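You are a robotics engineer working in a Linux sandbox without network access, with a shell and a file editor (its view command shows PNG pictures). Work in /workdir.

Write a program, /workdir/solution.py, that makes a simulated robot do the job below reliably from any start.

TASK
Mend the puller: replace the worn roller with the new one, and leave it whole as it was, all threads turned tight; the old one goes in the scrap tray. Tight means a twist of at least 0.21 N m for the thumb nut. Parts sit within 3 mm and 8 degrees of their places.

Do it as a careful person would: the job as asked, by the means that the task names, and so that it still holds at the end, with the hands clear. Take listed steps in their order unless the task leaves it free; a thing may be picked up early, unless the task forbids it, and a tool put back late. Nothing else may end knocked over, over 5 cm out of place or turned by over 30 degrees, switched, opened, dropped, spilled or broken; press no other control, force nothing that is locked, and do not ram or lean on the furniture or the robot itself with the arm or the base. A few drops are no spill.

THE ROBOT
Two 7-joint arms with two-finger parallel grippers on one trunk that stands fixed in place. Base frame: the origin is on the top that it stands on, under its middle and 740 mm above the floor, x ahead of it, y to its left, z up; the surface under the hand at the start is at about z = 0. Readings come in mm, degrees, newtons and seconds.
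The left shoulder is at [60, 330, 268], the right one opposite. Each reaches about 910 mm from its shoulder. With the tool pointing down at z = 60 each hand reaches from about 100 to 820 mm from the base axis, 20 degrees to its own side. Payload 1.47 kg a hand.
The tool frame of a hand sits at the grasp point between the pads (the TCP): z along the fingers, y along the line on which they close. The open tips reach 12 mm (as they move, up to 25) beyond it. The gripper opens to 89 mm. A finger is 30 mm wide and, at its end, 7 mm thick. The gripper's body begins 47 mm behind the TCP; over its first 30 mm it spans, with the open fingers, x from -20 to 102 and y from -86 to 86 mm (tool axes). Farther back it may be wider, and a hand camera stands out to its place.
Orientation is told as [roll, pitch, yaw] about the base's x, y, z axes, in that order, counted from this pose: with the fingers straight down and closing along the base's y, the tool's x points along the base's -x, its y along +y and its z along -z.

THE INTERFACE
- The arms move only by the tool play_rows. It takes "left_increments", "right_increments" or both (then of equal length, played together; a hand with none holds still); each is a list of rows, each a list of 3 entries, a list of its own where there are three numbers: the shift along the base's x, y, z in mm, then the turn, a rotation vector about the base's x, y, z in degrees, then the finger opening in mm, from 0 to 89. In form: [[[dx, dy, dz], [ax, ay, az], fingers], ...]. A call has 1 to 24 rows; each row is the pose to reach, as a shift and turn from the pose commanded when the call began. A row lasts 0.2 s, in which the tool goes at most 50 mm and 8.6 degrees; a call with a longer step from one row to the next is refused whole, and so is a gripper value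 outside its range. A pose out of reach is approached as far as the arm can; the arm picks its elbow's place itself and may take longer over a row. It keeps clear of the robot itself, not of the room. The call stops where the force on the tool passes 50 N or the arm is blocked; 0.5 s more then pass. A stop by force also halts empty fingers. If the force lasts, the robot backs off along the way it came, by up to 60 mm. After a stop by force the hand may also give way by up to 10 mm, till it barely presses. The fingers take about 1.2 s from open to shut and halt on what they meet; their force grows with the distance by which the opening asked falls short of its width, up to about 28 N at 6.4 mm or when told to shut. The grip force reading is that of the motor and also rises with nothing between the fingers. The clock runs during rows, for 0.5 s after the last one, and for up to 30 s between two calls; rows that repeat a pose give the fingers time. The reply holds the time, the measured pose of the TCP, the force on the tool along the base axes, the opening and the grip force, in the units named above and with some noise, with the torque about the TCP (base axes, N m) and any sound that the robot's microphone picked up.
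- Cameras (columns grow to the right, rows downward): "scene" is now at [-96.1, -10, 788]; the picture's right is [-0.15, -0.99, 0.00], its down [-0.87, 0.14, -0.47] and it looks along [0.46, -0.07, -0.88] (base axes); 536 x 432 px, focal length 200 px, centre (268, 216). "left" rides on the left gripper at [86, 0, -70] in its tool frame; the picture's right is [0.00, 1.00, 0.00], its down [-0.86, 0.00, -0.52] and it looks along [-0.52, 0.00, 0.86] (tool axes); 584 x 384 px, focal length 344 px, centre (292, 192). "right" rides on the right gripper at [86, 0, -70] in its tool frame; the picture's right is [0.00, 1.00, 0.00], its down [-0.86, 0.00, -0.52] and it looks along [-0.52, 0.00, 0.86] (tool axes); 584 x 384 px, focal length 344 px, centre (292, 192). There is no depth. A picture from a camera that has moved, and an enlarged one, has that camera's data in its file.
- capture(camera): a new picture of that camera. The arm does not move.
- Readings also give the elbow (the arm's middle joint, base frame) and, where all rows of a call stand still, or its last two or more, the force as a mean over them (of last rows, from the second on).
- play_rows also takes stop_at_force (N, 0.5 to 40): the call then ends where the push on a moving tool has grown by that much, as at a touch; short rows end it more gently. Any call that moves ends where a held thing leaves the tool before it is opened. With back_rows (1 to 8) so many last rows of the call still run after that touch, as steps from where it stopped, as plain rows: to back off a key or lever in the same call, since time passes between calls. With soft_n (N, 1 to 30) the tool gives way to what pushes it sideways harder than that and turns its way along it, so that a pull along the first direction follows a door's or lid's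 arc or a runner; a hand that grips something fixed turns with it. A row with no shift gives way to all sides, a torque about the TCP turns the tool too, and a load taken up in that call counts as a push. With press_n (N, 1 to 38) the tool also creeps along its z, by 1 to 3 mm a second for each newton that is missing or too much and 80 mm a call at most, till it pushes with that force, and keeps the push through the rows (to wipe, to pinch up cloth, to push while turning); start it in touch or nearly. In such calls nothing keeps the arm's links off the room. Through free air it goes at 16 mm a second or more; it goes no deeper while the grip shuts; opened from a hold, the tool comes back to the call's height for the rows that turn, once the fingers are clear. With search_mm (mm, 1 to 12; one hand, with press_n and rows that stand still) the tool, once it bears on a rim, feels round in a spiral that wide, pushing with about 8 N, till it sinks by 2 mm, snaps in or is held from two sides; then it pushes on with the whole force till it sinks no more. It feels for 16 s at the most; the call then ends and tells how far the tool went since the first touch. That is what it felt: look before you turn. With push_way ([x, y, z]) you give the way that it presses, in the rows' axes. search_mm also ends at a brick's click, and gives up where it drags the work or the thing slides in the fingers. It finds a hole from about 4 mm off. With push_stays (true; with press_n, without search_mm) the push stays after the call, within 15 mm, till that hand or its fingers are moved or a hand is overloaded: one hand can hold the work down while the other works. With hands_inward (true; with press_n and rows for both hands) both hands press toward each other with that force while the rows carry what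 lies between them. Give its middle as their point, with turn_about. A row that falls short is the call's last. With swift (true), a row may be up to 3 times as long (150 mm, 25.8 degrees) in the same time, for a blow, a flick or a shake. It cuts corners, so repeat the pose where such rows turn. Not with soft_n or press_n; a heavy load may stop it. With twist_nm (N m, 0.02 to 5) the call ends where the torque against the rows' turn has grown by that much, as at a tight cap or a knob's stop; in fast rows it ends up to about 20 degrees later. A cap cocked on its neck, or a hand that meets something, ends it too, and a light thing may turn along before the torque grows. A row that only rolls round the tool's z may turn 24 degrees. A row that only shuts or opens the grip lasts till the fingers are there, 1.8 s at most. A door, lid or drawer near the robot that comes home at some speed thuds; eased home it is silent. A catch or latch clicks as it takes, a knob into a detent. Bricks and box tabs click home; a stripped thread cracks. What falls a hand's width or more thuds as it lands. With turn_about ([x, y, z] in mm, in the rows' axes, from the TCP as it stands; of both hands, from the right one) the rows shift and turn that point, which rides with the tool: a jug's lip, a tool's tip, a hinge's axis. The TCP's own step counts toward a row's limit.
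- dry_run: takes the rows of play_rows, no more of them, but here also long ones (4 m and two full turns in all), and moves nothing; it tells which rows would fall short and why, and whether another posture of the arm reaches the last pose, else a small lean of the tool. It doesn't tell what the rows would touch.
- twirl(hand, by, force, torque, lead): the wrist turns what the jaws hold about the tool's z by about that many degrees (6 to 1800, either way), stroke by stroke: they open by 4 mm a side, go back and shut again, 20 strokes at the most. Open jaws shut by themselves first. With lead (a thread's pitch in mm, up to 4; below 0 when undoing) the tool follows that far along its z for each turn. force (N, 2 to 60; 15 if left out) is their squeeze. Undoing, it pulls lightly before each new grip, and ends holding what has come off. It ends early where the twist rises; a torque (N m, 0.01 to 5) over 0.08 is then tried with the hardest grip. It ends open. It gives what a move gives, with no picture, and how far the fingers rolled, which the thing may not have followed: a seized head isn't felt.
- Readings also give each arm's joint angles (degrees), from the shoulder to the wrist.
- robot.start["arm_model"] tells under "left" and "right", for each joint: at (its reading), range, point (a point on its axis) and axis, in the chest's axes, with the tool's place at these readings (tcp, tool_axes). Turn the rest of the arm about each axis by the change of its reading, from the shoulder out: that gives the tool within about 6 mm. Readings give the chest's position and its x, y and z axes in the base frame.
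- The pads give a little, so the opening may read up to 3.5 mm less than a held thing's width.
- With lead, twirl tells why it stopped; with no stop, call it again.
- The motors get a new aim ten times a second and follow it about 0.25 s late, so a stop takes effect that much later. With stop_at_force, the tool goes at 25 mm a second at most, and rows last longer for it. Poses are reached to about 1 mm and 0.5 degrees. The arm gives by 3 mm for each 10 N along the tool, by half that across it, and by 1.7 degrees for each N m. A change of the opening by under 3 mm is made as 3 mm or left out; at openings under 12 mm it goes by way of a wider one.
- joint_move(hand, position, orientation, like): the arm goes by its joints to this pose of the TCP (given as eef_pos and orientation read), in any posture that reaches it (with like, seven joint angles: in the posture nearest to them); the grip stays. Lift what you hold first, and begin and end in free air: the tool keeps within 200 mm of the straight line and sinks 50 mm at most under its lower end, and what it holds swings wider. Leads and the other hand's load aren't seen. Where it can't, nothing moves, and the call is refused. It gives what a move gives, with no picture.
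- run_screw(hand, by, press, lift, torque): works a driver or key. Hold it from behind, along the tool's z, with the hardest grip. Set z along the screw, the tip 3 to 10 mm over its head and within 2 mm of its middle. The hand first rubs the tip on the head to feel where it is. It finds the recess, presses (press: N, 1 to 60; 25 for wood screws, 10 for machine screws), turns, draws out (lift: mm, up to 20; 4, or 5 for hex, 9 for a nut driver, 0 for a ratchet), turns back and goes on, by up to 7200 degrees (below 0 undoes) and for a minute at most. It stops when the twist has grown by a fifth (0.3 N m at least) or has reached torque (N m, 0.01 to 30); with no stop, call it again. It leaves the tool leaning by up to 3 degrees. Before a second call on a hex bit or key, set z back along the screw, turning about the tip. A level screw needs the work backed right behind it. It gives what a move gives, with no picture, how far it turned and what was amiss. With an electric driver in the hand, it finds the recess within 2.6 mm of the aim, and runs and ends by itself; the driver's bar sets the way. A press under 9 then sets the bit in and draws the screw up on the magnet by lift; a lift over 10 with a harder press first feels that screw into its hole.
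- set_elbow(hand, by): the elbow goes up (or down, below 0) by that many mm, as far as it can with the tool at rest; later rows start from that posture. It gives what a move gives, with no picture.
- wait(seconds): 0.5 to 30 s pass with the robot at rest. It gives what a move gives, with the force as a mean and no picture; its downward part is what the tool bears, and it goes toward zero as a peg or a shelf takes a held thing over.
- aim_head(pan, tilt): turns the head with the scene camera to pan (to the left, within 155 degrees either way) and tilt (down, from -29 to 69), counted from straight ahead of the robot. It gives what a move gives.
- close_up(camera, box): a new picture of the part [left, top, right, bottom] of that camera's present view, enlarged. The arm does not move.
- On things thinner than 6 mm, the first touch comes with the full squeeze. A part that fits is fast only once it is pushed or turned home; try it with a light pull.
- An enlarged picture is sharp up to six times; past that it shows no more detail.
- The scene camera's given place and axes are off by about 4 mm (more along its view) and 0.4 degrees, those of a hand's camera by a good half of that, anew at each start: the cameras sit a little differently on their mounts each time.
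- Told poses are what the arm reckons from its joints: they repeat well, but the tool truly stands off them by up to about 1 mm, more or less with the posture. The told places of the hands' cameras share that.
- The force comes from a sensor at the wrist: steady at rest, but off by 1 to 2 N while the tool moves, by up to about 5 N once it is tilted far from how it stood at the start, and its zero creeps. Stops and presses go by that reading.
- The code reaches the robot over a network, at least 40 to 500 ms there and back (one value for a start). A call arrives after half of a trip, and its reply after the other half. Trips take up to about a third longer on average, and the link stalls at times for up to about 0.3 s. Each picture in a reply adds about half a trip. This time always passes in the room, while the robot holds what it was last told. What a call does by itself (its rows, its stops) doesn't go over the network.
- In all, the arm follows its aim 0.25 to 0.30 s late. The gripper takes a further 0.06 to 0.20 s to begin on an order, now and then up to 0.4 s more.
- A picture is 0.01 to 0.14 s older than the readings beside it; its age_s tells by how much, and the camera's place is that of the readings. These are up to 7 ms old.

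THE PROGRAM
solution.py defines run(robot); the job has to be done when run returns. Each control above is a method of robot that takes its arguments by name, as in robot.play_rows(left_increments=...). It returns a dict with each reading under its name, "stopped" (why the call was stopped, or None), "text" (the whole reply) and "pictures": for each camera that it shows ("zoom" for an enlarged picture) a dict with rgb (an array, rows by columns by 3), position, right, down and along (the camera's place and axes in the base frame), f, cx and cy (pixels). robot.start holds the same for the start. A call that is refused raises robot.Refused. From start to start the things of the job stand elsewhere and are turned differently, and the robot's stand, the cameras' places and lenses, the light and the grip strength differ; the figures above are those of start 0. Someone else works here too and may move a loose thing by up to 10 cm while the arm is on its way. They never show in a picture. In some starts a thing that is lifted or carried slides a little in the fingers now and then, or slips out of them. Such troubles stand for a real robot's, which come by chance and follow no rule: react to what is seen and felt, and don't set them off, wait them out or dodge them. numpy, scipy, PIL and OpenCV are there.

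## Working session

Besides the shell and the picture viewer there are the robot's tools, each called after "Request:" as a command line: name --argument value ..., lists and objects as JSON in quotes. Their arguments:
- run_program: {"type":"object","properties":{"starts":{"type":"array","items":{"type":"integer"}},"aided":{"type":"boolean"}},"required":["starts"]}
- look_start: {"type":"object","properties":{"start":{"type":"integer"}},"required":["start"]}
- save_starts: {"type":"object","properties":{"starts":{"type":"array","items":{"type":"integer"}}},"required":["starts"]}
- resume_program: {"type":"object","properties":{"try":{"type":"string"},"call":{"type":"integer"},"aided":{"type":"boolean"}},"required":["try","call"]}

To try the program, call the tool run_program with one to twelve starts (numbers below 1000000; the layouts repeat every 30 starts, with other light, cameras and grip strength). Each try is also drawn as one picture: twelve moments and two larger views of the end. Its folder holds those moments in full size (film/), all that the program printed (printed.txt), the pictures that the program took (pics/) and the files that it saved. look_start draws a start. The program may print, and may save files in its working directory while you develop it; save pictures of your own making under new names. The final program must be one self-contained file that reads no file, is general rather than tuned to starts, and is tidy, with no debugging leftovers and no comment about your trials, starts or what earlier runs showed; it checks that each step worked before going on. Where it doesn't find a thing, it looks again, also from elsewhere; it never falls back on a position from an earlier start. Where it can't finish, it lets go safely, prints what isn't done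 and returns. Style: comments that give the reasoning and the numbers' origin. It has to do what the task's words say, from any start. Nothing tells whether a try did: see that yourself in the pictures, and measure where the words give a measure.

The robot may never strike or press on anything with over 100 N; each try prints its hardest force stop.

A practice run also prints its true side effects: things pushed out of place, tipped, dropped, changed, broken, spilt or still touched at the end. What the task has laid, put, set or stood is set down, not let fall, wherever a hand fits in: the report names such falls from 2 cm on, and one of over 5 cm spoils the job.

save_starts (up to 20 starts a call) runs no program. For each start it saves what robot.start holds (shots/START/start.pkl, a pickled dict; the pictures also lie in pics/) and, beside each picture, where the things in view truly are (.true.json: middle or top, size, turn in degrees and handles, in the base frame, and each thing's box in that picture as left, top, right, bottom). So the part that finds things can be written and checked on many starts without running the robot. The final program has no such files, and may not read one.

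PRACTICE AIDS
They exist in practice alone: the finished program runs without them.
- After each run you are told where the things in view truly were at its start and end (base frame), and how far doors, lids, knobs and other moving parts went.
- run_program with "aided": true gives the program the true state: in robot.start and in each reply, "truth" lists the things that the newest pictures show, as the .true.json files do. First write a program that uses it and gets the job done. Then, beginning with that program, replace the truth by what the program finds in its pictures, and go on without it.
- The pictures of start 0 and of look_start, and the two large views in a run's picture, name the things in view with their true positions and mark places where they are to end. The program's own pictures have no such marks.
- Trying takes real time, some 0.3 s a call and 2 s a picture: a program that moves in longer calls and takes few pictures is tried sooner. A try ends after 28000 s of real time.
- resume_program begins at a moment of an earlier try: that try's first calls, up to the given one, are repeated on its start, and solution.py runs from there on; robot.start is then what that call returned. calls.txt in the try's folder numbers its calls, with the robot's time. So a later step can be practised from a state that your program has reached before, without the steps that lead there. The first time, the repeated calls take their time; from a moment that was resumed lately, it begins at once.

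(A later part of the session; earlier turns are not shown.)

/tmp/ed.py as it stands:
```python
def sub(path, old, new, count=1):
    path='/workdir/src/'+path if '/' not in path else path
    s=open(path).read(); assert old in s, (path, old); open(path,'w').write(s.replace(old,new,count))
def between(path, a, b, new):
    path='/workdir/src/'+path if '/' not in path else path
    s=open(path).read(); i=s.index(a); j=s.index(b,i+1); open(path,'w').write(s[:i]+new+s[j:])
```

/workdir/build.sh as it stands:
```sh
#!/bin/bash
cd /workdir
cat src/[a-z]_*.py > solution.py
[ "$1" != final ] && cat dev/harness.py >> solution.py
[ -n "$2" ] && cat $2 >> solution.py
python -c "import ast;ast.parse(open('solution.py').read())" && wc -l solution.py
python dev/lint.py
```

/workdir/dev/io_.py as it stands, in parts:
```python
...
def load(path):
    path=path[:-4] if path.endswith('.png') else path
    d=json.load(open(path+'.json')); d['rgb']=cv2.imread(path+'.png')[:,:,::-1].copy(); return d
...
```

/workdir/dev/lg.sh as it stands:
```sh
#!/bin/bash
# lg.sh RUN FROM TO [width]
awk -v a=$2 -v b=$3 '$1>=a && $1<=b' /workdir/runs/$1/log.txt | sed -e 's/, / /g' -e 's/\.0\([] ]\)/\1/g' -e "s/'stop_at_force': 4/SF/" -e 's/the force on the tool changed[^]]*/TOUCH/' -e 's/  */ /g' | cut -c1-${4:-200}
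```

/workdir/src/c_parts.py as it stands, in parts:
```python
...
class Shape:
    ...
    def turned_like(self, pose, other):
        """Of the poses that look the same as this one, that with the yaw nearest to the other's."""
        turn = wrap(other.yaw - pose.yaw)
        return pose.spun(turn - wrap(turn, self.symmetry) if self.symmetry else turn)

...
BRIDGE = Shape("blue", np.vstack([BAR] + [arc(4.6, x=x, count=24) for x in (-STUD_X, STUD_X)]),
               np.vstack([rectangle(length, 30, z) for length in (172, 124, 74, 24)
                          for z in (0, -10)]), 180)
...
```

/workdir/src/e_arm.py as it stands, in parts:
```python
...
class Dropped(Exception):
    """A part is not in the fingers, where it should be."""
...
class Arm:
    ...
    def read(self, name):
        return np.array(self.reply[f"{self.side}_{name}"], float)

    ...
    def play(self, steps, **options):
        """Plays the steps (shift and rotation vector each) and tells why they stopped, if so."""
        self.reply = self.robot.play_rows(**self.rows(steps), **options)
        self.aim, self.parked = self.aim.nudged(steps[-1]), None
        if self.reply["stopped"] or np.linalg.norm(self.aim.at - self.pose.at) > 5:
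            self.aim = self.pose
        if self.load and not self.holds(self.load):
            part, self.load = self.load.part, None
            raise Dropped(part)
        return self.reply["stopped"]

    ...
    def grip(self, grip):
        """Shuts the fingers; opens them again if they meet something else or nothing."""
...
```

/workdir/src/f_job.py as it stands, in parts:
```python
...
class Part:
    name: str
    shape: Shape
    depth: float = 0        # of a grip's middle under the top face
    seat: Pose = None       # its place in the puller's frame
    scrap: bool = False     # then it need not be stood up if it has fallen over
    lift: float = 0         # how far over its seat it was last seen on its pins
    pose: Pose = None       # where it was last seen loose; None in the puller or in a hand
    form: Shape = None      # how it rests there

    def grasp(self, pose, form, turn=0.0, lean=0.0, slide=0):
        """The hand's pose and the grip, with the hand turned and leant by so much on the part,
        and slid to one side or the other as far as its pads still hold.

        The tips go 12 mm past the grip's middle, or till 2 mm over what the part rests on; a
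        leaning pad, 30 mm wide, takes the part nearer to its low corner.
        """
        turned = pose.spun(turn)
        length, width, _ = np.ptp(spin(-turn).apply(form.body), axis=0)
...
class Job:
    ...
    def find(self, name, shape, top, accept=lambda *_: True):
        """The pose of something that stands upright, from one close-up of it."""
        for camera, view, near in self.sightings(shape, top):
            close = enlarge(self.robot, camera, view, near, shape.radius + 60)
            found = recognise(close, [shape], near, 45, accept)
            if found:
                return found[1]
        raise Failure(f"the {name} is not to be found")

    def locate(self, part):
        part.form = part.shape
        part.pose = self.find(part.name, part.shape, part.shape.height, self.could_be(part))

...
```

```bash
cd /workdir && grep -h "twir\|set_ \|!!\|approach.*bridge.*=\|set_down.*= \|search\|look .*bridge" runs/042_start126/log.txt | sed -e 's/, / /g' -e 's/  */ /g' -e "s/'hand': 'right' //" -e "s/'force': 28 //" | cut -c1-250 | head -50; grep -h "approach.*bridge.*=" runs/0{29,31,37}*/log.txt | awk '{print $(NF-3), $(NF-2)}' | sort | uniq -c; python - <<'E'
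import json,glob
f=sorted(glob.glob('/workdir/shots/0/**/*.true.json',recursive=True))[0]
for t in json.load(open(f)) if isinstance(json.load(open(f)),list) else json.load(open(f)).get('things',[]): print(t)
E
```

```text
 103 184.2 << set_down ( right <120.00 80.00 27.00 y-134.3 t0.0>) = True
 157 302.7 << set_down ( right <280.00 180.00 27.00 y-113.3 t0.0>) = True
 166 317.5 !! sink Dropped (bridge)
 166 317.5 !! creep Dropped (bridge)
 166 317.5 !! set_down Dropped (bridge)
 166 317.5 !! put_down Dropped (bridge)
 166 317.5 !! take_off Dropped (bridge)
 172 325.3 >> search ( bridge)
 177 338.7 set_ r {'by': 200} -> [212.0 -743.4 329.8] [-0.2 0.0 110.2] F [0.0 0.6 -0.1] M -0.02 w 63.5 j137 [-171 115 18] 
 203 384.7 set_ r {'by': 200} -> [258.1 -258.7 179.8] [0.1 0.1 -93.5] F [-0.1 0.4 -1.1] M 0.0 w 43.3 j137 [-149 170 -58] ['right hand out of reach approached as far as the arm can: row 1']
 212 406.5 << set_down ( right <258.23 -259.17 57.00 y-93.8 t0.0>) = True
 245 469.2 << approach ( bridge ()) = (right 0 0 0)
 246 469.2 << look ( right bridge) = True
 248 471.0 << approach ( bridge ()) = (right 0 0 0)
 321 631.1 twir r {'by': 180 'torque': 0.36 'lead': 1.25} -> [229.2 83.0 120.5] [-0.2 -0.3 127.6] F [0.0 0.7 0.3] M -0.01 w 42.9 j137 [-32 91 83] ['fingers rolled: 180.0' 'strokes: 2']
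 326 645.6 twir r {'by': 180 'torque': 0.36 'lead': 1.25} -> [228.1 82.7 121.3] [-0.3 -0.2 127.7] F [0.1 0.4 0.3] M 0.0 w 42.2 j137 [-31 91 83] ['fingers rolled: 180.0' 'strokes: 2']
 331 659.5 twir r {'by': 180 'torque': 0.36 'lead': 1.25} -> [228.7 82.5 121.0] [-0.2 0.0 127.4] F [0.1 0.5 0.3] M -0.01 w 42.2 j137 [-32 91 83] ['fingers rolled: 180.0' 'strokes: 2']
 336 680.5 twir r {'by': 180 'torque': 0.36 'lead': 1.25} -> [230.0 81.5 120.5] [-0.2 -0.1 -91.4] F [-0.2 0.6 0.3] M -0.01 w 42.2 j137 [-39 104 -38] ['fingers rolled: 58.0' 'strokes: 2' 'stopped: the twist at the wrist rose to the torque asked for']
 387 791.6 twir r {'by': 180 'torque': 0.36 'lead': 1.25} -> [229.4 -61.2 121.4] [0.4 -0.3 117.3] F [0.2 0.1 0.0] M -0.01 w 42.2 j137 [-78 134 140] ['fingers rolled: 180.0' 'strokes: 2']
 392 805.5 twir r {'by': 180 'torque': 0.36 'lead': 1.25} -> [228.9 -61.7 120.0] [0.2 -0.3 117.9] F [-0.2 0.2 -0.1] M 0.0 w 42.2 j137 [-74 130 143] ['fingers rolled: 180.0' 'strokes: 2']
 397 819.4 twir r {'by': 180 'torque': 0.36 'lead': 1.25} -> [229.4 -61.4 120.4] [0.0 0.2 117.6] F [0.0 0.2 0.0] M -0.01 w 42.2 j137 [-73 130 144] ['fingers rolled: 180.0' 'strokes: 2']
 402 833.2 twir r {'by': 180 'torque': 0.36 'lead': 1.25} -> [229.5 -60.8 120.7] [0.0 0.2 117.3] F [0.0 0.1 0.0] M -0.01 w 42.2 j137 [-72 129 144] ['fingers rolled: 180.0' 'strokes: 2']
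 407 853.8 twir r {'by': 180 'torque': 0.29 'lead': 1.25} -> [230.1 -62.0 120.4] [-0.1 0.1 -161.9] F [0.0 0.5 0.2] M -0.01 w 42.2 j137 [-59 116 74] ['fingers rolled: 90.0' 'strokes: 3' 'stopped: the twist at the wrist rose to the torque asked for']
 415 870.6 set_ r {'by': 200} -> [210.3 -742.7 330.0] [0.0 -0.1 110.0] F [0.3 0.5 -0.2] M 0.0 w 42.2 j137 [-168 114 20] 
     75 (right 0
      6 (right 180
{'name': 'knurled roller', 'centre': [330.0, -13.0, 52.0], 'size': [44.0, 43.0, 60.0], 'yaw': -90.0, 'tilt': 0, 'foot_top_z': [22.0, 82.0], 'box': [158, 0, 212, 57]}
{'name': 'new roller', 'centre': [221.0, -89.0, 30.0], 'size': [44.0, 43.0, 60.0], 'yaw': -5.0, 'tilt': 0, 'foot_top_z': [0.0, 60.0]}
{'name': 'bearing bridge', 'centre': [330.0, 10.0, 89.0], 'size': [172.0, 30.0, 10.0], 'yaw': -90.0, 'tilt': 0, 'foot_top_z': [84.0, 94.0], 'box': [94, 11, 306, 52]}
{'name': 'thumb nut', 'centre': [330.0, 82.0, 102.0], 'size': [30.0, 30.0, 16.0], 'yaw': -90.0, 'tilt': 0, 'foot_top_z': [94.0, 110.0], 'box': [269, 12, 308, 55]}
{'name': 'thumb nut', 'centre': [330.0, -62.0, 102.0], 'size': [30.0, 30.0, 16.0], 'yaw': -90.0, 'tilt': 0, 'foot_top_z': [94.0, 110.0], 'box': [87, 12, 132, 55]}
{'name': 'worn roller', 'centre': [330.0, 33.0, 52.0], 'size': [44.0, 43.0, 60.0], 'yaw': -90.0, 'tilt': 0, 'foot_top_z': [22.0, 82.0], 'box': [211, 0, 258, 57]}
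{'name': 'scrap tray', 'top': [360.0, -260.0, 4.0], 'size': [144.0, 114.0], 'yaw': -94.0}
{'name': 'film puller leaflet', 'centre': [624.0, 37.0, 133.0], 'size': [420.0, 193.0, 265.0], 'yaw': -96.0, 'tilt': 0, 'foot_top_z': [0.0, 265.0], 'box': [24, 169, 440, 384]}
{'name': 'scrap tray', 'centre': [360.0, -260.0, 20.0], 'size': [150.0, 120.0, 40.0], 'yaw': -94.0, 'tilt': 0, 'foot_top_z': [0.0, 40.0], 'box': [0, 0, 60, 119]}
```

```bash
cd /workdir && cat > /tmp/e3.py <<'E'
exec(open('/tmp/ed.py').read())
sub('e_arm.py', '''            part, self.load = self.load.part, None
            raise Dropped(part)
''', '''            grip, self.load = self.load, None
            grip.part.slipped = self.pose * grip.held
            raise Dropped(grip.part)
''')
sub('f_job.py', '''    form: Shape = None      # how it rests there
''', '''    form: Shape = None      # how it rests there
    slipped: Pose = None    # where it last slipped from the fingers
''')
sub('f_job.py', '''            if found:
                part.form, part.pose = found
                return
''', '''            if found:
                last = part.pose or part.slipped
                part.form, part.pose = found
                if last and part.form is BRIDGE:    # its ends look alike; a fall turns it little
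                    part.pose = BRIDGE.turned_like(part.pose, last)
                return
''')
E
python /tmp/e3.py && ./build.sh dev && rm -rf runs/022_* runs/028_* && cp -r src old/src_043
```

```text
1712 solution.py
```

Request:
run_program --starts '[71,72,73,74,75,76,77,78,79,80,81,82]'

```text
start 71: the program ran to its end; ended at 735 s after 369 calls; force stops 0; side effects: none; picture: runs/043_start71/film.png
truly, at the start (base frame, mm): knurled roller middle [230.0, 37.0, 52.0], turned -90.0 degrees; new roller middle [276.0, 317.0, 30.0], turned -110.0 degrees; bearing bridge middle [230.0, 60.0, 89.0], turned -90.0 degrees; thumb nut middle [230.0, 132.0, 102.0], turned -90.0 degrees; thumb nut middle [230.0, -12.0, 102.0], turned -90.0 degrees; worn roller middle [230.0, 83.0, 52.0], turned -90.0 degrees; scrap tray top [260.0, -210.0, 4.0], turned -94.0 degrees; film puller leaflet middle [525.0, 140.0, 133.0], turned -80.0 degrees; scrap tray middle [260.0, -210.0, 20.0], turned -94.0 degrees
truly, at the end (base frame, mm): knurled roller middle [230.0, 37.0, 52.0], turned -90.0 degrees; new roller middle [230.0, 83.0, 52.0], turned -89.0 degrees; bearing bridge middle [230.0, 60.0, 89.0], turned -90.0 degrees; thumb nut middle [230.0, 132.0, 102.0], turned 15.0 degrees; thumb nut middle [230.0, -12.0, 102.0], turned 4.0 degrees; worn roller middle [260.0, -206.0, 34.0], turned -94.0 degrees
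The puller is mended.
t=735 calls=369

start 72: the program ran to its end; ended at 977 s after 476 calls; force stops 0; side effects: none; picture: runs/043_start72/film.png
truly, at the start (base frame, mm): knurled roller middle [330.0, -63.0, 52.0], turned -90.0 degrees; new roller middle [435.0, -41.0, 30.0], turned -122.0 degrees; bearing bridge middle [330.0, -40.0, 89.0], turned -90.0 degrees; thumb nut middle [330.0, 32.0, 102.0], turned -90.0 degrees; thumb nut middle [330.0, -112.0, 102.0], turned -90.0 degrees; worn roller middle [330.0, -17.0, 52.0], turned -90.0 degrees; scrap tray top [360.0, -310.0, 4.0], turned -94.0 degrees; scrap tray middle [360.0, -310.0, 20.0], turned -94.0 degrees; film puller leaflet middle [650.0, 32.0, 133.0], turned -90.0 degrees
truly, at the end (base frame, mm): knurled roller middle [330.0, -63.0, 52.0], turned -90.0 degrees; new roller middle [330.0, -18.0, 52.0], turned -90.0 degrees; bearing bridge middle [330.0, -40.0, 89.0], turned -90.0 degrees; thumb nut middle [330.0, 32.0, 102.0], turned 2.0 degrees; thumb nut middle [330.0, -112.0, 102.0], turned -20.0 degrees; worn roller middle [357.0, -303.0, 34.0], turned -93.0 degrees; scrap tray top [362.0, -310.0, 4.0], turned -94.0 degrees; hinge rod middle [249.0, 989.0, 19.0], turned -90.0 degrees; hinge rod middle [283.0, 989.0, 19.0], turned -90.0 degrees; rod rest middle [300.0, 995.0, 10.0], turned -90.0 degrees
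The puller is mended.
t=976 calls=476

start 73: the program ran to its end; ended at 771 s after 375 calls; force stops 0; side effects: none; picture: runs/043_start73/film.png
truly, at the start (base frame, mm): knurled roller middle [330.0, -63.0, 52.0], turned -90.0 degrees; new roller middle [380.0, 119.0, 30.0], turned 108.0 degrees; bearing bridge middle [330.0, -40.0, 89.0], turned -90.0 degrees; thumb nut middle [330.0, 32.0, 102.0], turned -90.0 degrees; thumb nut middle [330.0, -112.0, 102.0], turned -90.0 degrees; worn roller middle [330.0, -17.0, 52.0], turned -90.0 degrees; scrap tray top [360.0, -310.0, 4.0], turned -94.0 degrees; film puller leaflet middle [620.0, -5.0, 133.0], turned -81.0 degrees; scrap tray middle [360.0, -310.0, 20.0], turned -94.0 degrees
truly, at the end (base frame, mm): knurled roller middle [330.0, -63.0, 52.0], turned -90.0 degrees; new roller middle [330.0, -17.0, 52.0], turned 153.0 degrees; bearing bridge middle [330.0, -39.0, 89.0], turned -90.0 degrees; thumb nut middle [330.0, 32.0, 102.0], turned 5.0 degrees; thumb nut middle [330.0, -112.0, 102.0], turned -21.0 degrees; worn roller middle [357.0, -311.0, 34.0], turned -94.0 degrees; scrap tray top [360.0, -310.0, 4.0], turned -94.0 degrees; hinge rod middle [249.0, 989.0, 19.0], turned -90.0 degrees; hinge rod middle [283.0, 989.0, 19.0], turned -90.0 degrees; hinge rod middle [317.0, 989.0, 19.0], turned -90.0 degrees; rod rest middle [300.0, 995.0, 10.0], turned -90.0 degrees
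The puller is mended.
t=770 calls=375

start 74: the program ran to its end; ended at 794 s after 370 calls; force stops 0; side effects: none; picture: runs/043_start74/film.png
truly, at the start (base frame, mm): knurled roller middle [280.0, -13.0, 52.0], turned -90.0 degrees; new roller middle [142.0, 114.0, 30.0], turned -132.0 degrees; bearing bridge middle [280.0, 10.0, 89.0], turned -90.0 degrees; thumb nut middle [280.0, 82.0, 102.0], turned -90.0 degrees; thumb nut middle [280.0, -62.0, 102.0], turned -90.0 degrees; worn roller middle [280.0, 33.0, 52.0], turned -90.0 degrees; scrap tray top [310.0, -260.0, 4.0], turned -94.0 degrees; film puller leaflet middle [598.0, -72.0, 133.0], turned -91.0 degrees; scrap tray middle [310.0, -260.0, 20.0], turned -94.0 degrees
truly, at the end (base frame, mm): knurled roller middle [280.0, -13.0, 52.0], turned -90.0 degrees; new roller middle [280.0, 33.0, 52.0], turned -150.0 degrees; bearing bridge middle [280.0, 10.0, 89.0], turned -90.0 degrees; thumb nut middle [280.0, 82.0, 102.0], turned -13.0 degrees; thumb nut middle [280.0, -62.0, 102.0], turned -14.0 degrees; worn roller middle [308.0, -259.0, 34.0], turned -94.0 degrees; scrap tray top [310.0, -260.0, 4.0], turned -94.0 degrees
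The puller is mended.
t=794 calls=370

start 75: the program ran to its end; ended at 855 s after 369 calls; force stops 0; side effects: none; picture: runs/043_start75/film.png
truly, at the start (base frame, mm): knurled roller middle [230.0, 37.0, 52.0], turned -90.0 degrees; new roller middle [119.0, 32.0, 30.0], turned 168.0 degrees; bearing bridge middle [230.0, 60.0, 89.0], turned -90.0 degrees; thumb nut middle [230.0, 132.0, 102.0], turned -90.0 degrees; thumb nut middle [230.0, -12.0, 102.0], turned -90.0 degrees; worn roller middle [230.0, 83.0, 52.0], turned -90.0 degrees; scrap tray top [260.0, -210.0, 4.0], turned -94.0 degrees; film puller leaflet middle [513.0, 18.0, 133.0], turned -99.0 degrees; scrap tray middle [260.0, -210.0, 20.0], turned -94.0 degrees
truly, at the end (base frame, mm): knurled roller middle [230.0, 37.0, 52.0], turned -90.0 degrees; new roller middle [230.0, 83.0, 52.0], turned -151.0 degrees; bearing bridge middle [231.0, 61.0, 89.0], turned -90.0 degrees; thumb nut middle [230.0, 132.0, 102.0], turned 20.0 degrees; thumb nut middle [230.0, -12.0, 102.0], turned 10.0 degrees; worn roller middle [258.0, -207.0, 34.0], turned -94.0 degrees; scrap tray top [260.0, -210.0, 4.0], turned -94.0 degrees
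The puller is mended.
t=855 calls=369

start 76: the program ran to its end; ended at 805 s after 375 calls; force stops 0; side effects: none; picture: runs/043_start76/film.png
truly, at the start (base frame, mm): knurled roller middle [280.0, 87.0, 52.0], turned -90.0 degrees; new roller middle [154.0, 236.0, 30.0], turned -115.0 degrees; bearing bridge middle [280.0, 110.0, 89.0], turned -90.0 degrees; thumb nut middle [280.0, 182.0, 102.0], turned -90.0 degrees; thumb nut middle [280.0, 38.0, 102.0], turned -90.0 degrees; worn roller middle [280.0, 133.0, 52.0], turned -90.0 degrees; scrap tray top [310.0, -160.0, 4.0], turned -94.0 degrees; film puller leaflet middle [533.0, 168.0, 133.0], turned -109.0 degrees; scrap tray middle [310.0, -160.0, 20.0], turned -94.0 degrees
truly, at the end (base frame, mm): knurled roller middle [280.0, 87.0, 52.0], turned -90.0 degrees; new roller middle [280.0, 133.0, 52.0], turned -32.0 degrees; bearing bridge middle [280.0, 111.0, 89.0], turned -90.0 degrees; thumb nut middle [280.0, 182.0, 102.0], turned 17.0 degrees; thumb nut middle [280.0, 38.0, 102.0], turned -3.0 degrees; worn roller middle [304.0, -155.0, 34.0], turned -95.0 degrees
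The puller is mended.
t=804 calls=375

start 77: the program ran to its end; ended at 758 s after 369 calls; force stops 0; side effects: none; picture: runs/043_start77/film.png
truly, at the start (base frame, mm): knurled roller middle [280.0, 37.0, 52.0], turned -90.0 degrees; new roller middle [178.0, 235.0, 30.0], turned -61.0 degrees; bearing bridge middle [280.0, 60.0, 89.0], turned -90.0 degrees; thumb nut middle [280.0, 132.0, 102.0], turned -90.0 degrees; thumb nut middle [280.0, -12.0, 102.0], turned -90.0 degrees; worn roller middle [280.0, 83.0, 52.0], turned -90.0 degrees; scrap tray top [310.0, -210.0, 4.0], turned -94.0 degrees; film puller leaflet middle [593.0, 32.0, 133.0], turned -92.0 degrees; scrap tray middle [310.0, -210.0, 20.0], turned -94.0 degrees
truly, at the end (base frame, mm): knurled roller middle [280.0, 37.0, 52.0], turned -90.0 degrees; new roller middle [280.0, 83.0, 52.0], turned 31.0 degrees; bearing bridge middle [280.0, 61.0, 89.0], turned -90.0 degrees; thumb nut middle [280.0, 132.0, 102.0], turned 11.0 degrees; thumb nut middle [280.0, -12.0, 102.0], turned -8.0 degrees; worn roller middle [311.0, -211.0, 34.0], turned -95.0 degrees; scrap tray top [310.0, -210.0, 4.0], turned -94.0 degrees
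The puller is mended.
t=758 calls=369

start 78: the program ran to its end; ended at 797 s after 395 calls; force stops 0; side effects: none; picture: runs/043_start78/film.png
truly, at the start (base frame, mm): knurled roller middle [230.0, -13.0, 52.0], turned -90.0 degrees; new roller middle [237.0, 185.0, 30.0], turned 34.0 degrees; bearing bridge middle [230.0, 10.0, 89.0], turned -90.0 degrees; thumb nut middle [230.0, 82.0, 102.0], turned -90.0 degrees; thumb nut middle [230.0, -62.0, 102.0], turned -90.0 degrees; worn roller middle [230.0, 33.0, 52.0], turned -90.0 degrees; scrap tray top [260.0, -260.0, 4.0], turned -94.0 degrees; film puller leaflet middle [503.0, 117.0, 133.0], turned -104.0 degrees; scrap tray middle [260.0, -260.0, 20.0], turned -94.0 degrees
truly, at the end (base frame, mm): knurled roller middle [230.0, -13.0, 52.0], turned -90.0 degrees; new roller middle [230.0, 33.0, 52.0], turned 30.0 degrees; bearing bridge middle [230.0, 10.0, 89.0], turned -90.0 degrees; thumb nut middle [230.0, 82.0, 102.0], turned 18.0 degrees; thumb nut middle [230.0, -62.0, 102.0], turned 123.0 degrees; worn roller middle [260.0, -257.0, 34.0], turned -95.0 degrees; scrap tray top [260.0, -260.0, 4.0], turned -94.0 degrees
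The puller is mended.
t=797 calls=395

start 79: the program ran to its end; ended at 774 s after 369 calls; force stops 0; side effects: none; picture: runs/043_start79/film.png
truly, at the start (base frame, mm): knurled roller middle [280.0, 37.0, 52.0], turned -90.0 degrees; new roller middle [160.0, 118.0, 30.0], turned 18.0 degrees; bearing bridge middle [280.0, 60.0, 89.0], turned -90.0 degrees; thumb nut middle [280.0, 132.0, 102.0], turned -90.0 degrees; thumb nut middle [280.0, -12.0, 102.0], turned -90.0 degrees; worn roller middle [280.0, 83.0, 52.0], turned -90.0 degrees; scrap tray top [310.0, -210.0, 4.0], turned -94.0 degrees; film puller leaflet middle [548.0, 19.0, 133.0], turned -73.0 degrees; scrap tray middle [310.0, -210.0, 20.0], turned -94.0 degrees
truly, at the end (base frame, mm): knurled roller middle [280.0, 37.0, 52.0], turned -90.0 degrees; new roller middle [280.0, 83.0, 52.0], turned 29.0 degrees; bearing bridge middle [280.0, 61.0, 89.0], turned -90.0 degrees; thumb nut middle [280.0, 132.0, 102.0], turned 10.0 degrees; thumb nut middle [280.0, -12.0, 102.0], turned -5.0 degrees; worn roller middle [307.0, -205.0, 34.0], turned -94.0 degrees; scrap tray top [310.0, -210.0, 4.0], turned -94.0 degrees
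The puller is mended.
t=774 calls=369

start 80: the program ran to its end; ended at 900 s after 423 calls; force stops 0; side effects: none; picture: runs/043_start80/film.png
truly, at the start (base frame, mm): knurled roller middle [330.0, 37.0, 52.0], turned -90.0 degrees; new roller middle [180.0, 148.0, 30.0], turned 28.0 degrees; bearing bridge middle [330.0, 60.0, 89.0], turned -90.0 degrees; thumb nut middle [330.0, 132.0, 102.0], turned -90.0 degrees; thumb nut middle [330.0, -12.0, 102.0], turned -90.0 degrees; worn roller middle [330.0, 83.0, 52.0], turned -90.0 degrees; scrap tray top [360.0, -210.0, 4.0], turned -94.0 degrees; scrap tray middle [360.0, -210.0, 20.0], turned -94.0 degrees; film puller leaflet middle [627.0, 38.0, 133.0], turned -83.0 degrees
truly, at the end (base frame, mm): knurled roller middle [330.0, 37.0, 52.0], turned -90.0 degrees; new roller middle [330.0, 83.0, 52.0], turned 30.0 degrees; bearing bridge middle [330.0, 61.0, 89.0], turned -90.0 degrees; thumb nut middle [330.0, 132.0, 102.0], turned 16.0 degrees; thumb nut middle [330.0, -12.0, 102.0], turned -8.0 degrees; worn roller middle [355.0, -209.0, 34.0], turned -94.0 degrees; scrap tray top [360.0, -210.0, 4.0], turned -94.0 degrees
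The puller is mended.
t=900 calls=423

start 81: the program ran to its end; ended at 820 s after 424 calls; force stops 0; side effects: none; picture: runs/043_start81/film.png
truly, at the start (base frame, mm): knurled roller middle [330.0, 87.0, 52.0], turned -90.0 degrees; new roller middle [255.0, 229.0, 30.0], turned -33.0 degrees; bearing bridge middle [330.0, 110.0, 89.0], turned -90.0 degrees; thumb nut middle [330.0, 182.0, 102.0], turned -90.0 degrees; thumb nut middle [330.0, 38.0, 102.0], turned -90.0 degrees; worn roller middle [330.0, 133.0, 52.0], turned -90.0 degrees; scrap tray top [360.0, -160.0, 4.0], turned -94.0 degrees; scrap tray middle [360.0, -160.0, 20.0], turned -94.0 degrees; film puller leaflet middle [604.0, 50.0, 133.0], turned -73.0 degrees
truly, at the end (base frame, mm): knurled roller middle [330.0, 87.0, 52.0], turned -90.0 degrees; new roller middle [330.0, 133.0, 52.0], turned 31.0 degrees; bearing bridge middle [331.0, 110.0, 89.0], turned -90.0 degrees; thumb nut middle [330.0, 182.0, 102.0], turned 13.0 degrees; thumb nut middle [330.0, 38.0, 102.0], turned -1.0 degrees; worn roller middle [357.0, -157.0, 34.0], turned -95.0 degrees; scrap tray top [360.0, -160.0, 4.0], turned -94.0 degrees
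The puller is mended.
t=820 calls=424

start 82: the program ran to its end; ended at 737 s after 367 calls; force stops 0; side effects: none; picture: runs/043_start82/film.png
truly, at the start (base frame, mm): knurled roller middle [280.0, -13.0, 52.0], turned -90.0 degrees; new roller middle [276.0, 210.0, 30.0], turned -101.0 degrees; bearing bridge middle [280.0, 10.0, 89.0], turned -90.0 degrees; thumb nut middle [280.0, 82.0, 102.0], turned -90.0 degrees; thumb nut middle [280.0, -62.0, 102.0], turned -90.0 degrees; worn roller middle [280.0, 33.0, 52.0], turned -90.0 degrees; scrap tray top [310.0, -260.0, 4.0], turned -94.0 degrees; film puller leaflet middle [483.0, 62.0, 133.0], turned -96.0 degrees; scrap tray middle [310.0, -260.0, 20.0], turned -94.0 degrees
truly, at the end (base frame, mm): knurled roller middle [280.0, -13.0, 52.0], turned -90.0 degrees; new roller middle [280.0, 33.0, 52.0], turned -89.0 degrees; bearing bridge middle [280.0, 10.0, 89.0], turned -90.0 degrees; thumb nut middle [280.0, 82.0, 102.0], turned 16.0 degrees; thumb nut middle [280.0, -62.0, 102.0], turned -4.0 degrees; worn roller middle [308.0, -255.0, 34.0], turned -94.0 degrees; scrap tray top [310.0, -260.0, 4.0], turned -94.0 degrees
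The puller is mended.
t=737 calls=367
```

```bash
cd /workdir && for s in 71 72 73 74 75 76 77 78 79 80 81 82; do echo "== $s"; grep -h "twir\|set_ \|!!\|>> search\|set_down.*= False\|REFUSED\|would meet" runs/043_start$s/log.txt | grep -v " dry " | sed -e 's/, / /g' -e 's/  */ /g' -e "s/{'hand.*j137//" -e "s/stopped: the twist at the wrist rose to the torque asked for/OK/" -e "s/{'by': 200}//" -e "s/\['right hand out.*//" | awk '!(/!!/ && prev==$1){print} {prev=$1}' | cut -c1-110; done
```

```text
== 71
 179 352.8 set_ r  [-118 152 -33] 
 297 581.9 twir r  [-57 124 -74] ['fingers rolled: 1.0' 'strokes: 2' 'OK']
 362 716.0 twir r  [-47 110 -22] ['fingers rolled: 10.0' 'strokes: 2' 'OK']
== 72
 174 366.1 !! sink Dropped (bridge)
 180 375.1 >> search ( bridge)
 369 759.9 twir r  [23 31 -13] ['fingers rolled: 42.0' 'strokes: 2' 'OK']
 468 959.2 twir r  [26 13 -58] ['fingers rolled: 1.0' 'strokes: 2' 'OK']
== 73
 298 604.4 twir r  [4 50 -52] ['fingers rolled: 40.0' 'strokes: 2' 'OK']
 367 753.9 twir r  [4 35 -60] ['fingers rolled: 41.0' 'strokes: 2' 'OK']
== 74
 292 623.9 twir r  [0 65 -22] ['fingers rolled: 17.0' 'strokes: 2' 'OK']
 362 776.9 twir r  [-11 62 -72] ['fingers rolled: 11.0' 'strokes: 2' 'OK']
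== 75
 295 676.6 twir r  [-55 121 -80] ['fingers rolled: 54.0' 'strokes: 2' 'OK']
 361 835.2 twir r  [-47 109 -31] ['fingers rolled: 1.0' 'strokes: 2' 'OK']
== 76
 301 633.4 twir r  [27 47 -40] ['fingers rolled: 40.0' 'strokes: 2' 'OK']
 367 786.7 twir r  [27 32 -48] ['fingers rolled: 9.0' 'strokes: 2' 'OK']
== 77
 295 597.8 twir r  [21 47 -44] ['fingers rolled: 1.0' 'strokes: 2' 'OK']
 361 740.8 twir r  [7 49 -55] ['fingers rolled: 9.0' 'strokes: 2' 'OK']
== 78
 177 346.3 set_ r  [-147 168 -56] 
 304 609.9 twir r  [-52 119 -27] ['fingers rolled: 59.0' 'strokes: 2' 'OK']
 324 653.2 set_ r  [-94 152 -102] 
 387 779.0 twir r  [-62 119 -12] ['fingers rolled: 10.0' 'strokes: 2' 'OK']
== 79
 293 604.7 twir r  [27 40 -46] ['fingers rolled: 0.0' 'strokes: 2' 'OK']
 361 755.8 twir r  [22 33 -52] ['fingers rolled: 40.0' 'strokes: 2' 'OK']
== 80
 165 346.4 !! draw_off Dropped (worn roller)
 230 469.3 >> search ( bridge)
 349 731.2 twir r  [-66 116 -82] ['fingers rolled: 1.0' 'strokes: 2' 'OK']
 415 883.7 twir r  [-41 89 -81] ['fingers rolled: 1.0' 'strokes: 2' 'OK']
== 81
 322 632.1 twir r  [-75 127 -42] ['fingers rolled: 36.0' 'strokes: 2' 'OK']
 416 804.1 twir r  [3 52 -40] ['fingers rolled: 10.0' 'strokes: 2' 'OK']
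== 82
 293 581.2 twir r  [-2 66 -6] ['fingers rolled: 30.0' 'strokes: 2' 'OK']
 359 721.9 twir r  [18 33 -56] ['fingers rolled: 11.0' 'strokes: 2' 'OK']
```

```bash
cd /workdir && python dev/marg.py '043*' | cut -c1-220 | tail -30
```

```text
calib q 12 med 0.95 low [(0.93, '04379'), (0.94, '04374'), (0.95, '04371')] high 
in_hand q Shapeblue 12 med 0.98 low [(0.97, '04373'), (0.97, '04380'), (0.97, '04382')] high 
in_hand q Shapebrass 29 med 0.92 low [(0.88, '04376'), (0.88, '04376'), (0.88, '04382')] high 
in_hand q Shapered 13 med 0.99 low [(0.96, '04380'), (0.98, '04373'), (0.98, '04375')] high 
nut at torque stop 24 med 0.17 low [(0.0, '04371'), (0.0, '04372'), (0.0, '04372')] high [(0.38, '04380'), (0.48, '04375'), (0.48, '04376'), (0.67, '04379'), (0.75, '04376'), (1.86, '04378')]
pins q Shapeblue 12 med 0.92 low [(0.86, '04379'), (0.87, '04380'), (0.9, '04372')] high 
pins q Shapebrass 43 med 0.94 low [(0.88, '04372'), (0.89, '04372'), (0.89, '04380')] high 
pins q Shapered 13 med 0.93 low [(0.91, '04379'), (0.91, '04381'), (0.91, '04382')] high 
seated bridge 12 med 0.00 low [(0.0, '04371'), (0.0, '04373'), (0.0, '04375')] high [(0.0, '04379'), (0.0, '04380'), (0.0, '04381'), (0.0, '04382'), (0.03, '04374'), (0.04, '04372')]
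seated new roller 12 med 1.42 low [(1.08, '04376'), (1.13, '04375'), (1.13, '04379')] high [(1.44, '04382'), (1.55, '04381'), (1.89, '04377'), (1.92, '04374'), (2.16, '04380'), (2.25, '04372')]
```

```bash
cd /workdir && dev/lg.sh 043_start78 305 395 190 | grep -v "land\|fit \|dry\|<< sink\|<< creep" | awk '$1<340 || $1>372' | cut -c1-190
```

```text
 305 611.2 play r 1 [0 0 0] [0 0 0] 42.4 -> [229.7 82.8 120.5] [0 -0.3 -93.3] F [-0.4 -1.4 0] M 0 w 41.9 j137 [-52 119 -27] 
 306 612.2 play r 2 [0 0 59.5] [0 0 0] 42.4 -> [229.7 83 179.4] [0 -0.2 -93.3] F [-0.4 -1.5 -0.1] M -0.01 w 41.9 j137 [-46 115 -17] 
 306 612.2 >> screw_on ( thumb nut)
 306 612.2 >> offer ( thumb nut)
 306 612.2 >> fetch ( thumb nut)
 306 612.2 >> pick ( thumb nut)
 306 612.2 >> approach ( thumb nut ())
 308 616.8 play r 18 [-109.4 -162.4 0] [0.1 -0.3 -130] 42.4 -> [120.1 -79.7 179.6] [-0.1 0.1 136.4] F [-0.6 -1.4 0] M 0 w 41.9 j137 [-79 157 136] 
 308 616.8 << approach ( thumb nut ()) = (right 240 0 0)
 309 616.8 capture {'camera': 'right'} 
 309 616.8 << recognise (view (NUT EDGE UPSIDE) <120.42 -79.59 16.00 y-103.3 t0.0> 130 fn) = (NUT <121.24 -80.37 16.00 y-102.7 t0.0>)
 309 616.8 << look ( right thumb nut) = True
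 309 616.8 >> approach ( thumb nut ())
 311 619.6 play r 1 [0.9 -0.8 0.1] [-0 0 0.1] 42.4 -> [121.3 -80.6 179.7] [-0.1 0.1 136.5] F [-0.3 -1.6 0.4] M 0 w 41.9 j137 [-79 157 136] 
 311 619.6 << approach ( thumb nut ()) = (right 240 0 0)
 311 619.6 >> take ( thumb nut right 240 0 0)
 312 620.4 play r 1 [0 0 0] [0 0 0] 42.2335 -> [121.3 -80.6 179.7] [-0.1 0.1 136.5] F [-0.2 -1.4 0.3] M 0 w 41.9 j137 [-79 157 136] 
 313 624.6 play r 18 [-0 -0 -22.9] [0 0 0] 42.2335 {SF.0} -> [121.4 -80 157.3] [0 0.1 136.6] F [-0.2 -1.4 0.4] M 0 w 41.9 j137 [-79 155 136] 
 314 628.9 play r 18 [-0 -0 -40] [0 0 0] 42.2335 {SF.0} -> [121.3 -80.4 117.3] [0 0 136.5] F [-0.2 -1.5 0.4] M 0 w 41.9 j137 [-79 152 136] 
 315 633.1 play r 18 [-0 -0 -40] [0 0 0] 42.2335 {SF.0} -> [121.5 -80.2 77.1] [0 0 136.6] F [-0.1 -1.5 0.4] M 0 w 41.9 j137 [-78 149 137] 
 316 633.1 capture {'camera': 'right'} 
 316 633.1 << recognise (view (NUT) <121.24 -80.37 16.00 y-103.3 t0.0> 10 fn) = (NUT <120.43 -80.83 16.00 y-102.5 t0.0>)
 316 633.1 << look_close ( right thumb nut) = True
 317 634.1 play r 1 [-0.8 -0.4 0] [-0 0 0.1] 42.2335 -> [120.1 -80.7 77] [0 0 136.6] F [-0.2 -1.6 0.4] M 0 w 41.9 j137 [-78 149 137] 
 318 636.7 play r 10 [-0 -0 -10] [0 0 0] 42.2335 {SF.0} -> [120.4 -80.9 67.2] [0 0.1 136.6] F [0 -1.5 0.5] M 0 w 41.9 j137 [-78 148 137] 
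 319 640.9 play r 18 [-0 -0 -40] [0 0 0] 42.2335 {SF.0} -> [120.6 -80.8 27.3] [0 0 136.6] F [-0.1 -1.4 0.6] M 0 w 41.9 j137 [-74 144 136] 
 320 642.4 play r 1 [0 0 0] [0 0 0] 0 -> [120.6 -80.9 27.3] [0 0 137] F [-0.2 -1.7 0.4] M 0 w 29.5 j137 [-74 144 135] 
 320 642.4 << take ( thumb nut right 240 0 0) = True
 320 642.4 << pick ( thumb nut) = right
 320 642.4 << fetch ( thumb nut) = right
 321 644.4 play r 7 [0 0 122] [0 0 0] 0 -> [120.2 -81.2 148.8] [0 0.1 137.1] F [-0.2 -1.5 -0.7] M 0 w 29.5 j137 [-79 155 136] 
 322 649.8 play r 24 [89.4 17.4 0] [-0 0 178.4] 0 -> [209.6 -63 149.4] [0.1 -0.1 -44.7] F [-0.5 -1.3 -0.1] M 0 w 29.5 j137 [-49 117 -30] 
 323 651.5 play r 5 [21.9 1.8 0] [-0 -0 37.2] 0 -> [232.3 -62.1 149.4] [0.1 0 -7.7] F [-0.4 -1.4 -0.4] M 0 w 29.5 j137 [-46 114 -67] 
 324 653.2 set_ r {'hand': 'right' 'by': 200} -> [231.8 -61.6 149.4] [0.1 -0.1 -7.7] F [-0.2 -1.7 -0.2] M -0.01 w 29.5 j137 [-94 152 -102] ['right hand out of reach approached as far as the 
 325 654.1 play r 1 [-0 -0 -0.1] [0 0 0] 0 {SF.0} -> [231.9 -61.9 148.9] [0 -0.1 -7.7] F [-0.2 -1.6 -0.6] M -0.01 w 29.5 j137 [-94 152 -102] 
 326 654.1 capture {'camera': 'right'} 
 327 654.1 close_up {'camera': 'right' 'box': [201 217 369 327]} 
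 327 654.1 << in_hand ( right) = <232.02 -61.71 138.95 y-7.8 t0.2>
 327 654.1 << offer ( thumb nut) = <231.49 -61.91 120.05 y-7.6 t0.0>
 327 654.1 >> lower ( <231.49 -61.91 120.05 y-7.6 t0.0> 7.00 ([0.87 0.5 0. 0. 0. 0. ] [0. 1. 0. 0. 0. 0.] [-0.87 0.5 0. 0. 0. 0. ] [-0.87 -0.5 0. 0. 0. 0. ] [-0. -1. 0. 0. 0. 0.] [ 0.87 -0.5
 328 655.4 play r 1 [-0.3 -0 0] [-0 0 -0] 0 -> [232 -61.8 149] [0.1 -0.1 -7.8] F [-0.1 -1.6 -0.2] M -0.01 w 29.5 j137 [-94 152 -102] 
 329 658.4 play r 19 [-0 -0 -24.9] [0 0 0] 0 {SF.0} -> [231.7 -61.5 135.1] [0 -0.1 -7.7] F [-0.3 -1.8 0.4] M 0 w 29.5 j137 [-93 150 -102] ["stopped in row 11 (right hand): TOUCH]
 330 659.2 play r 1 [-0 -0.3 0] [0 0 0] 0 -> [231.7 -61.4 135.1] [0 -0.1 -7.7] F [0 -1.7 0.2] M 0 w 29.5 j137 [-93 150 -102] 
 331 660.6 play r 12 [-0 -0 -11] [0 0 0] 0 {SF.0} -> [231.7 -61.4 135.1] [0 -0.1 -7.7] F [-0.4 -1.7 1] M 0 w 29.5 j137 [-93 150 -102] ["stopped in row 4 (right hand): TOUCH]
 332 660.6 capture {'camera': 'right'} 
 332 660.6 << height_on_pins ( view thumb nut) = 15.34
 333 661.7 play r 1 [-0 0 3] [-0 -0 0] 0 -> [231.6 -62.3 138.2] [0.1 -0.1 -7.8] F [-0.2 -1.6 -0.5] M 0 w 29.5 j137 [-93 150 -102] 
 334 662.6 play r 1 [0.7 0.3 -0] [-0 0.1 0.1] 0 -> [232.4 -61.4 137.6] [0 -0.1 -7.4] F [0 -0.9 -0.4] M 0.01 w 29.5 j137 [-93 150 -102] 
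 335 664.5 play r 14 [-0 -0 -13.9] [0 0 0] 0 {SF.0} -> [232.8 -61.6 135.1] [0 -0.1 -7.3] F [0.1 -1.8 0.1] M 0 w 29.5 j137 [-93 149 -102] ["stopped in row 7 (right hand): TOUCH]
 336 665.4 play r 1 [0 -0.3 0] [0 0 0] 0 -> [232.8 -61.5 135.1] [0 -0.1 -7.2] F [-0.1 -1.7 0.1] M 0 w 29.5 j137 [-93 149 -102] 
 337 666.6 play r 12 [-0 -0 -11] [0 0 0] 0 {SF.0} -> [232.8 -61.4 135.1] [0 -0.1 -7.2] F [-0.4 -1.8 0.6] M 0 w 29.5 j137 [-92 149 -102] ["stopped in row 3 (right hand): TOUCH]
 338 666.6 capture {'camera': 'right'} 
 338 666.6 << height_on_pins ( view thumb nut) = 16.15
 339 667.7 play r 1 [0 0 3] [-0 -0 -0] 0 -> [232.6 -62.4 137.9] [0 -0.1 -7.2] F [-0.2 -1.4 -0.3] M 0 w 29.5 j137 [-93 149 -102] 
 373 744.1 play r 10 [0 0 -0.8] [0 0 -230] 0 {'twist_nm': 0.1} -> [229.2 -59.4 121.2] [-0.1 -0.4 122.3] F [-9.4 6.2 0.1] M 0.01 w 27.5 j137 [-92 148 128] 
 374 745.5 play r 1 [0 0 0] [0 0 0] 40.4 -> [229.1 -59.4 121.1] [-0.1 -0.4 122.1] F [-0.2 -1.6 0.2] M -0.01 w 40 j137 [-92 148 128] 
 375 748.1 play r 10 [0 0 0] [0 0 230] 40.4 -> [231.8 -61.8 121.2] [0.2 0.2 -7.6] F [0 -1.3 0.1] M 0 w 40 j137 [-53 112 -74] 
 376 749.6 play r 1 [0 0 0] [0 0 0] 0 -> [232 -61.4 121.3] [0.2 0.1 -7.8] F [-0.7 2.2 0.1] M -0.01 w 28.4 j137 [-53 112 -74] 
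 377 753 play r 10 [0 0 -0.8] [0 0 -230] 0 {'twist_nm': 0.1} -> [228.9 -59.6 120.5] [-0.1 -0.4 122.1] F [-8.7 6.4 0.2] M 0.02 w 27.5 j137 [-92 148 128] 
 378 754.6 play r 1 [0 0 0] [0 0 0] 40.4 -> [228.9 -59.6 120.4] [-0.1 -0.4 121.9] F [0 -1.3 0] M 0 w 40 j137 [-92 148 129] 
 379 757.2 play r 10 [0 0 0.2] [0 0 230] 40.4 -> [232.2 -62.3 121.1] [0.2 0.2 -7.6] F [-0.4 -1.5 0.2] M 0 w 40 j137 [-54 112 -75] 
 380 758.7 play r 1 [0 0 0] [0 0 0] 0 -> [232.4 -61.3 121.3] [0.3 0.2 -7.7] F [-0.2 1.4 0.1] M 0 w 28.4 j137 [-54 112 -74] 
 381 761.3 play r 10 [0 0 -0.8] [0 0 -230] 0 {'twist_nm': 0.1} -> [228.3 -61.7 120.6] [-0.3 -0.1 -158.3] F [1.8 -0.7 0] M -0.14 w 27.5 j137 [-77 133 57] ['stopped in row 8 (right hand): the 
 382 761.3 capture {'camera': 'right'} 
 382 761.3 << height_on_pins ( view thumb nut) = 1.86
 382 761.3 >> tighten ( right thumb nut)
 383 762.8 play r 1 [0 0 0] [0 0 0] 40.4 -> [228.3 -61.6 120.6] [-0.2 -0.1 -158.1] F [-0.5 -1.3 0.1] M 0 w 40 j137 [-77 133 57] 
 384 764.4 play r 5 [0 0 0.4] [0 0 96.2] 40.4 -> [228 -61.8 121.3] [-0.3 0 -61.9] F [-0.5 -1.1 0.5] M -0.01 w 40 j137 [-60 118 -27] 
 385 765.2 play r 1 [3.3 -0.1 0] [0.2 -0.2 -0.5] 40.4 -> [231.3 -61.8 120.9] [0.1 -0.3 -62.5] F [-0.3 -1.3 0.5] M 0 w 40 j137 [-60 118 -26] 
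 386 766.6 play r 1 [0 0 0] [0 0 0] 0 -> [230.5 -62.4 121.1] [0 -0.4 -62.5] F [-3 -2.4 0.7] M 0.01 w 28.4 j137 [-60 118 -26] 
 387 779 twir r {'hand': 'right' 'by': 180 'force': 28 'torque': 0.36 'lead': 1.25} -> [230.1 -62.4 120.7] [-0.2 0 -77.9] F [-0.2 -1.3 0.2] M 0 w 42.8 j137 [-62 119 -12] ['fingers rolled: 10
 388 779.8 play r 1 [0 0 0] [0 0 0] 42.4 -> [230.1 -62.4 120.7] [-0.2 0 -77.9] F [-0.3 -1.1 0.1] M 0 w 42.8 j137 [-62 119 -12] 
 389 780.8 play r 2 [0 0 59.3] [0 0 0] 42.4 -> [229.9 -62 180.1] [-0.1 0.1 -77.9] F [-0.6 -1.2 0.1] M -0.01 w 42.8 j137 [-64 128 -13] 
 390 783.9 join l {'hand': 'left' 'position': [210.58886306329424 743.3647531457996 329.99999999999994] 'orientation': [0 0 -109.99999999999999] 'like': [-70 0 0 100 0 80 0]} -> [210.7 743.3
 391 785.5 play r 5 [0 0 150] [0 0 0] 42.4 -> [229.5 -62.2 330.6] [-0.1 0 -77.9] F [-0.3 -1.2 0.1] M 0 w 42.8 j137 [-63 141 -15] 
 393 791.1 play r 24 [75.1 -440.6 -0] [-0.1 -0.1 -125.2] 42.4 -> [304.8 -502.9 329.9] [0 0.2 156.5] F [-0.3 -1.4 0.2] M 0 w 42.8 j137 [-132 137 37] 
 394 793.5 play r 9 [-94.6 -240.5 0] [-0 0 -46.9] 42.4 -> [209.9 -743.8 329.8] [-0.4 -0.2 109.6] F [-0.3 -1.3 0.4] M 0 w 42.8 j137 [-143 119 44] 
 395 796.6 join r {'hand': 'right' 'position': [210.58886306329424 -743.5647531457996 329.99999999999994] 'orientation': [0 0 109.99999999999999] 'like': [-70 0 0 100 0 80 0]} -> [210.1 -743
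```

```bash
cd /workdir && python dev/ev.py 043_start72 165 476 | cut -c1-150 | head -90
```

```text
169 put_down | 174 !! sink Dropped (bridge) | 180 search | 188 examine | 201 examine  (BRIDGE <216.85 -19.25 10.00 y81.5 t0.0>) | 201 lift_off | 225 G
```

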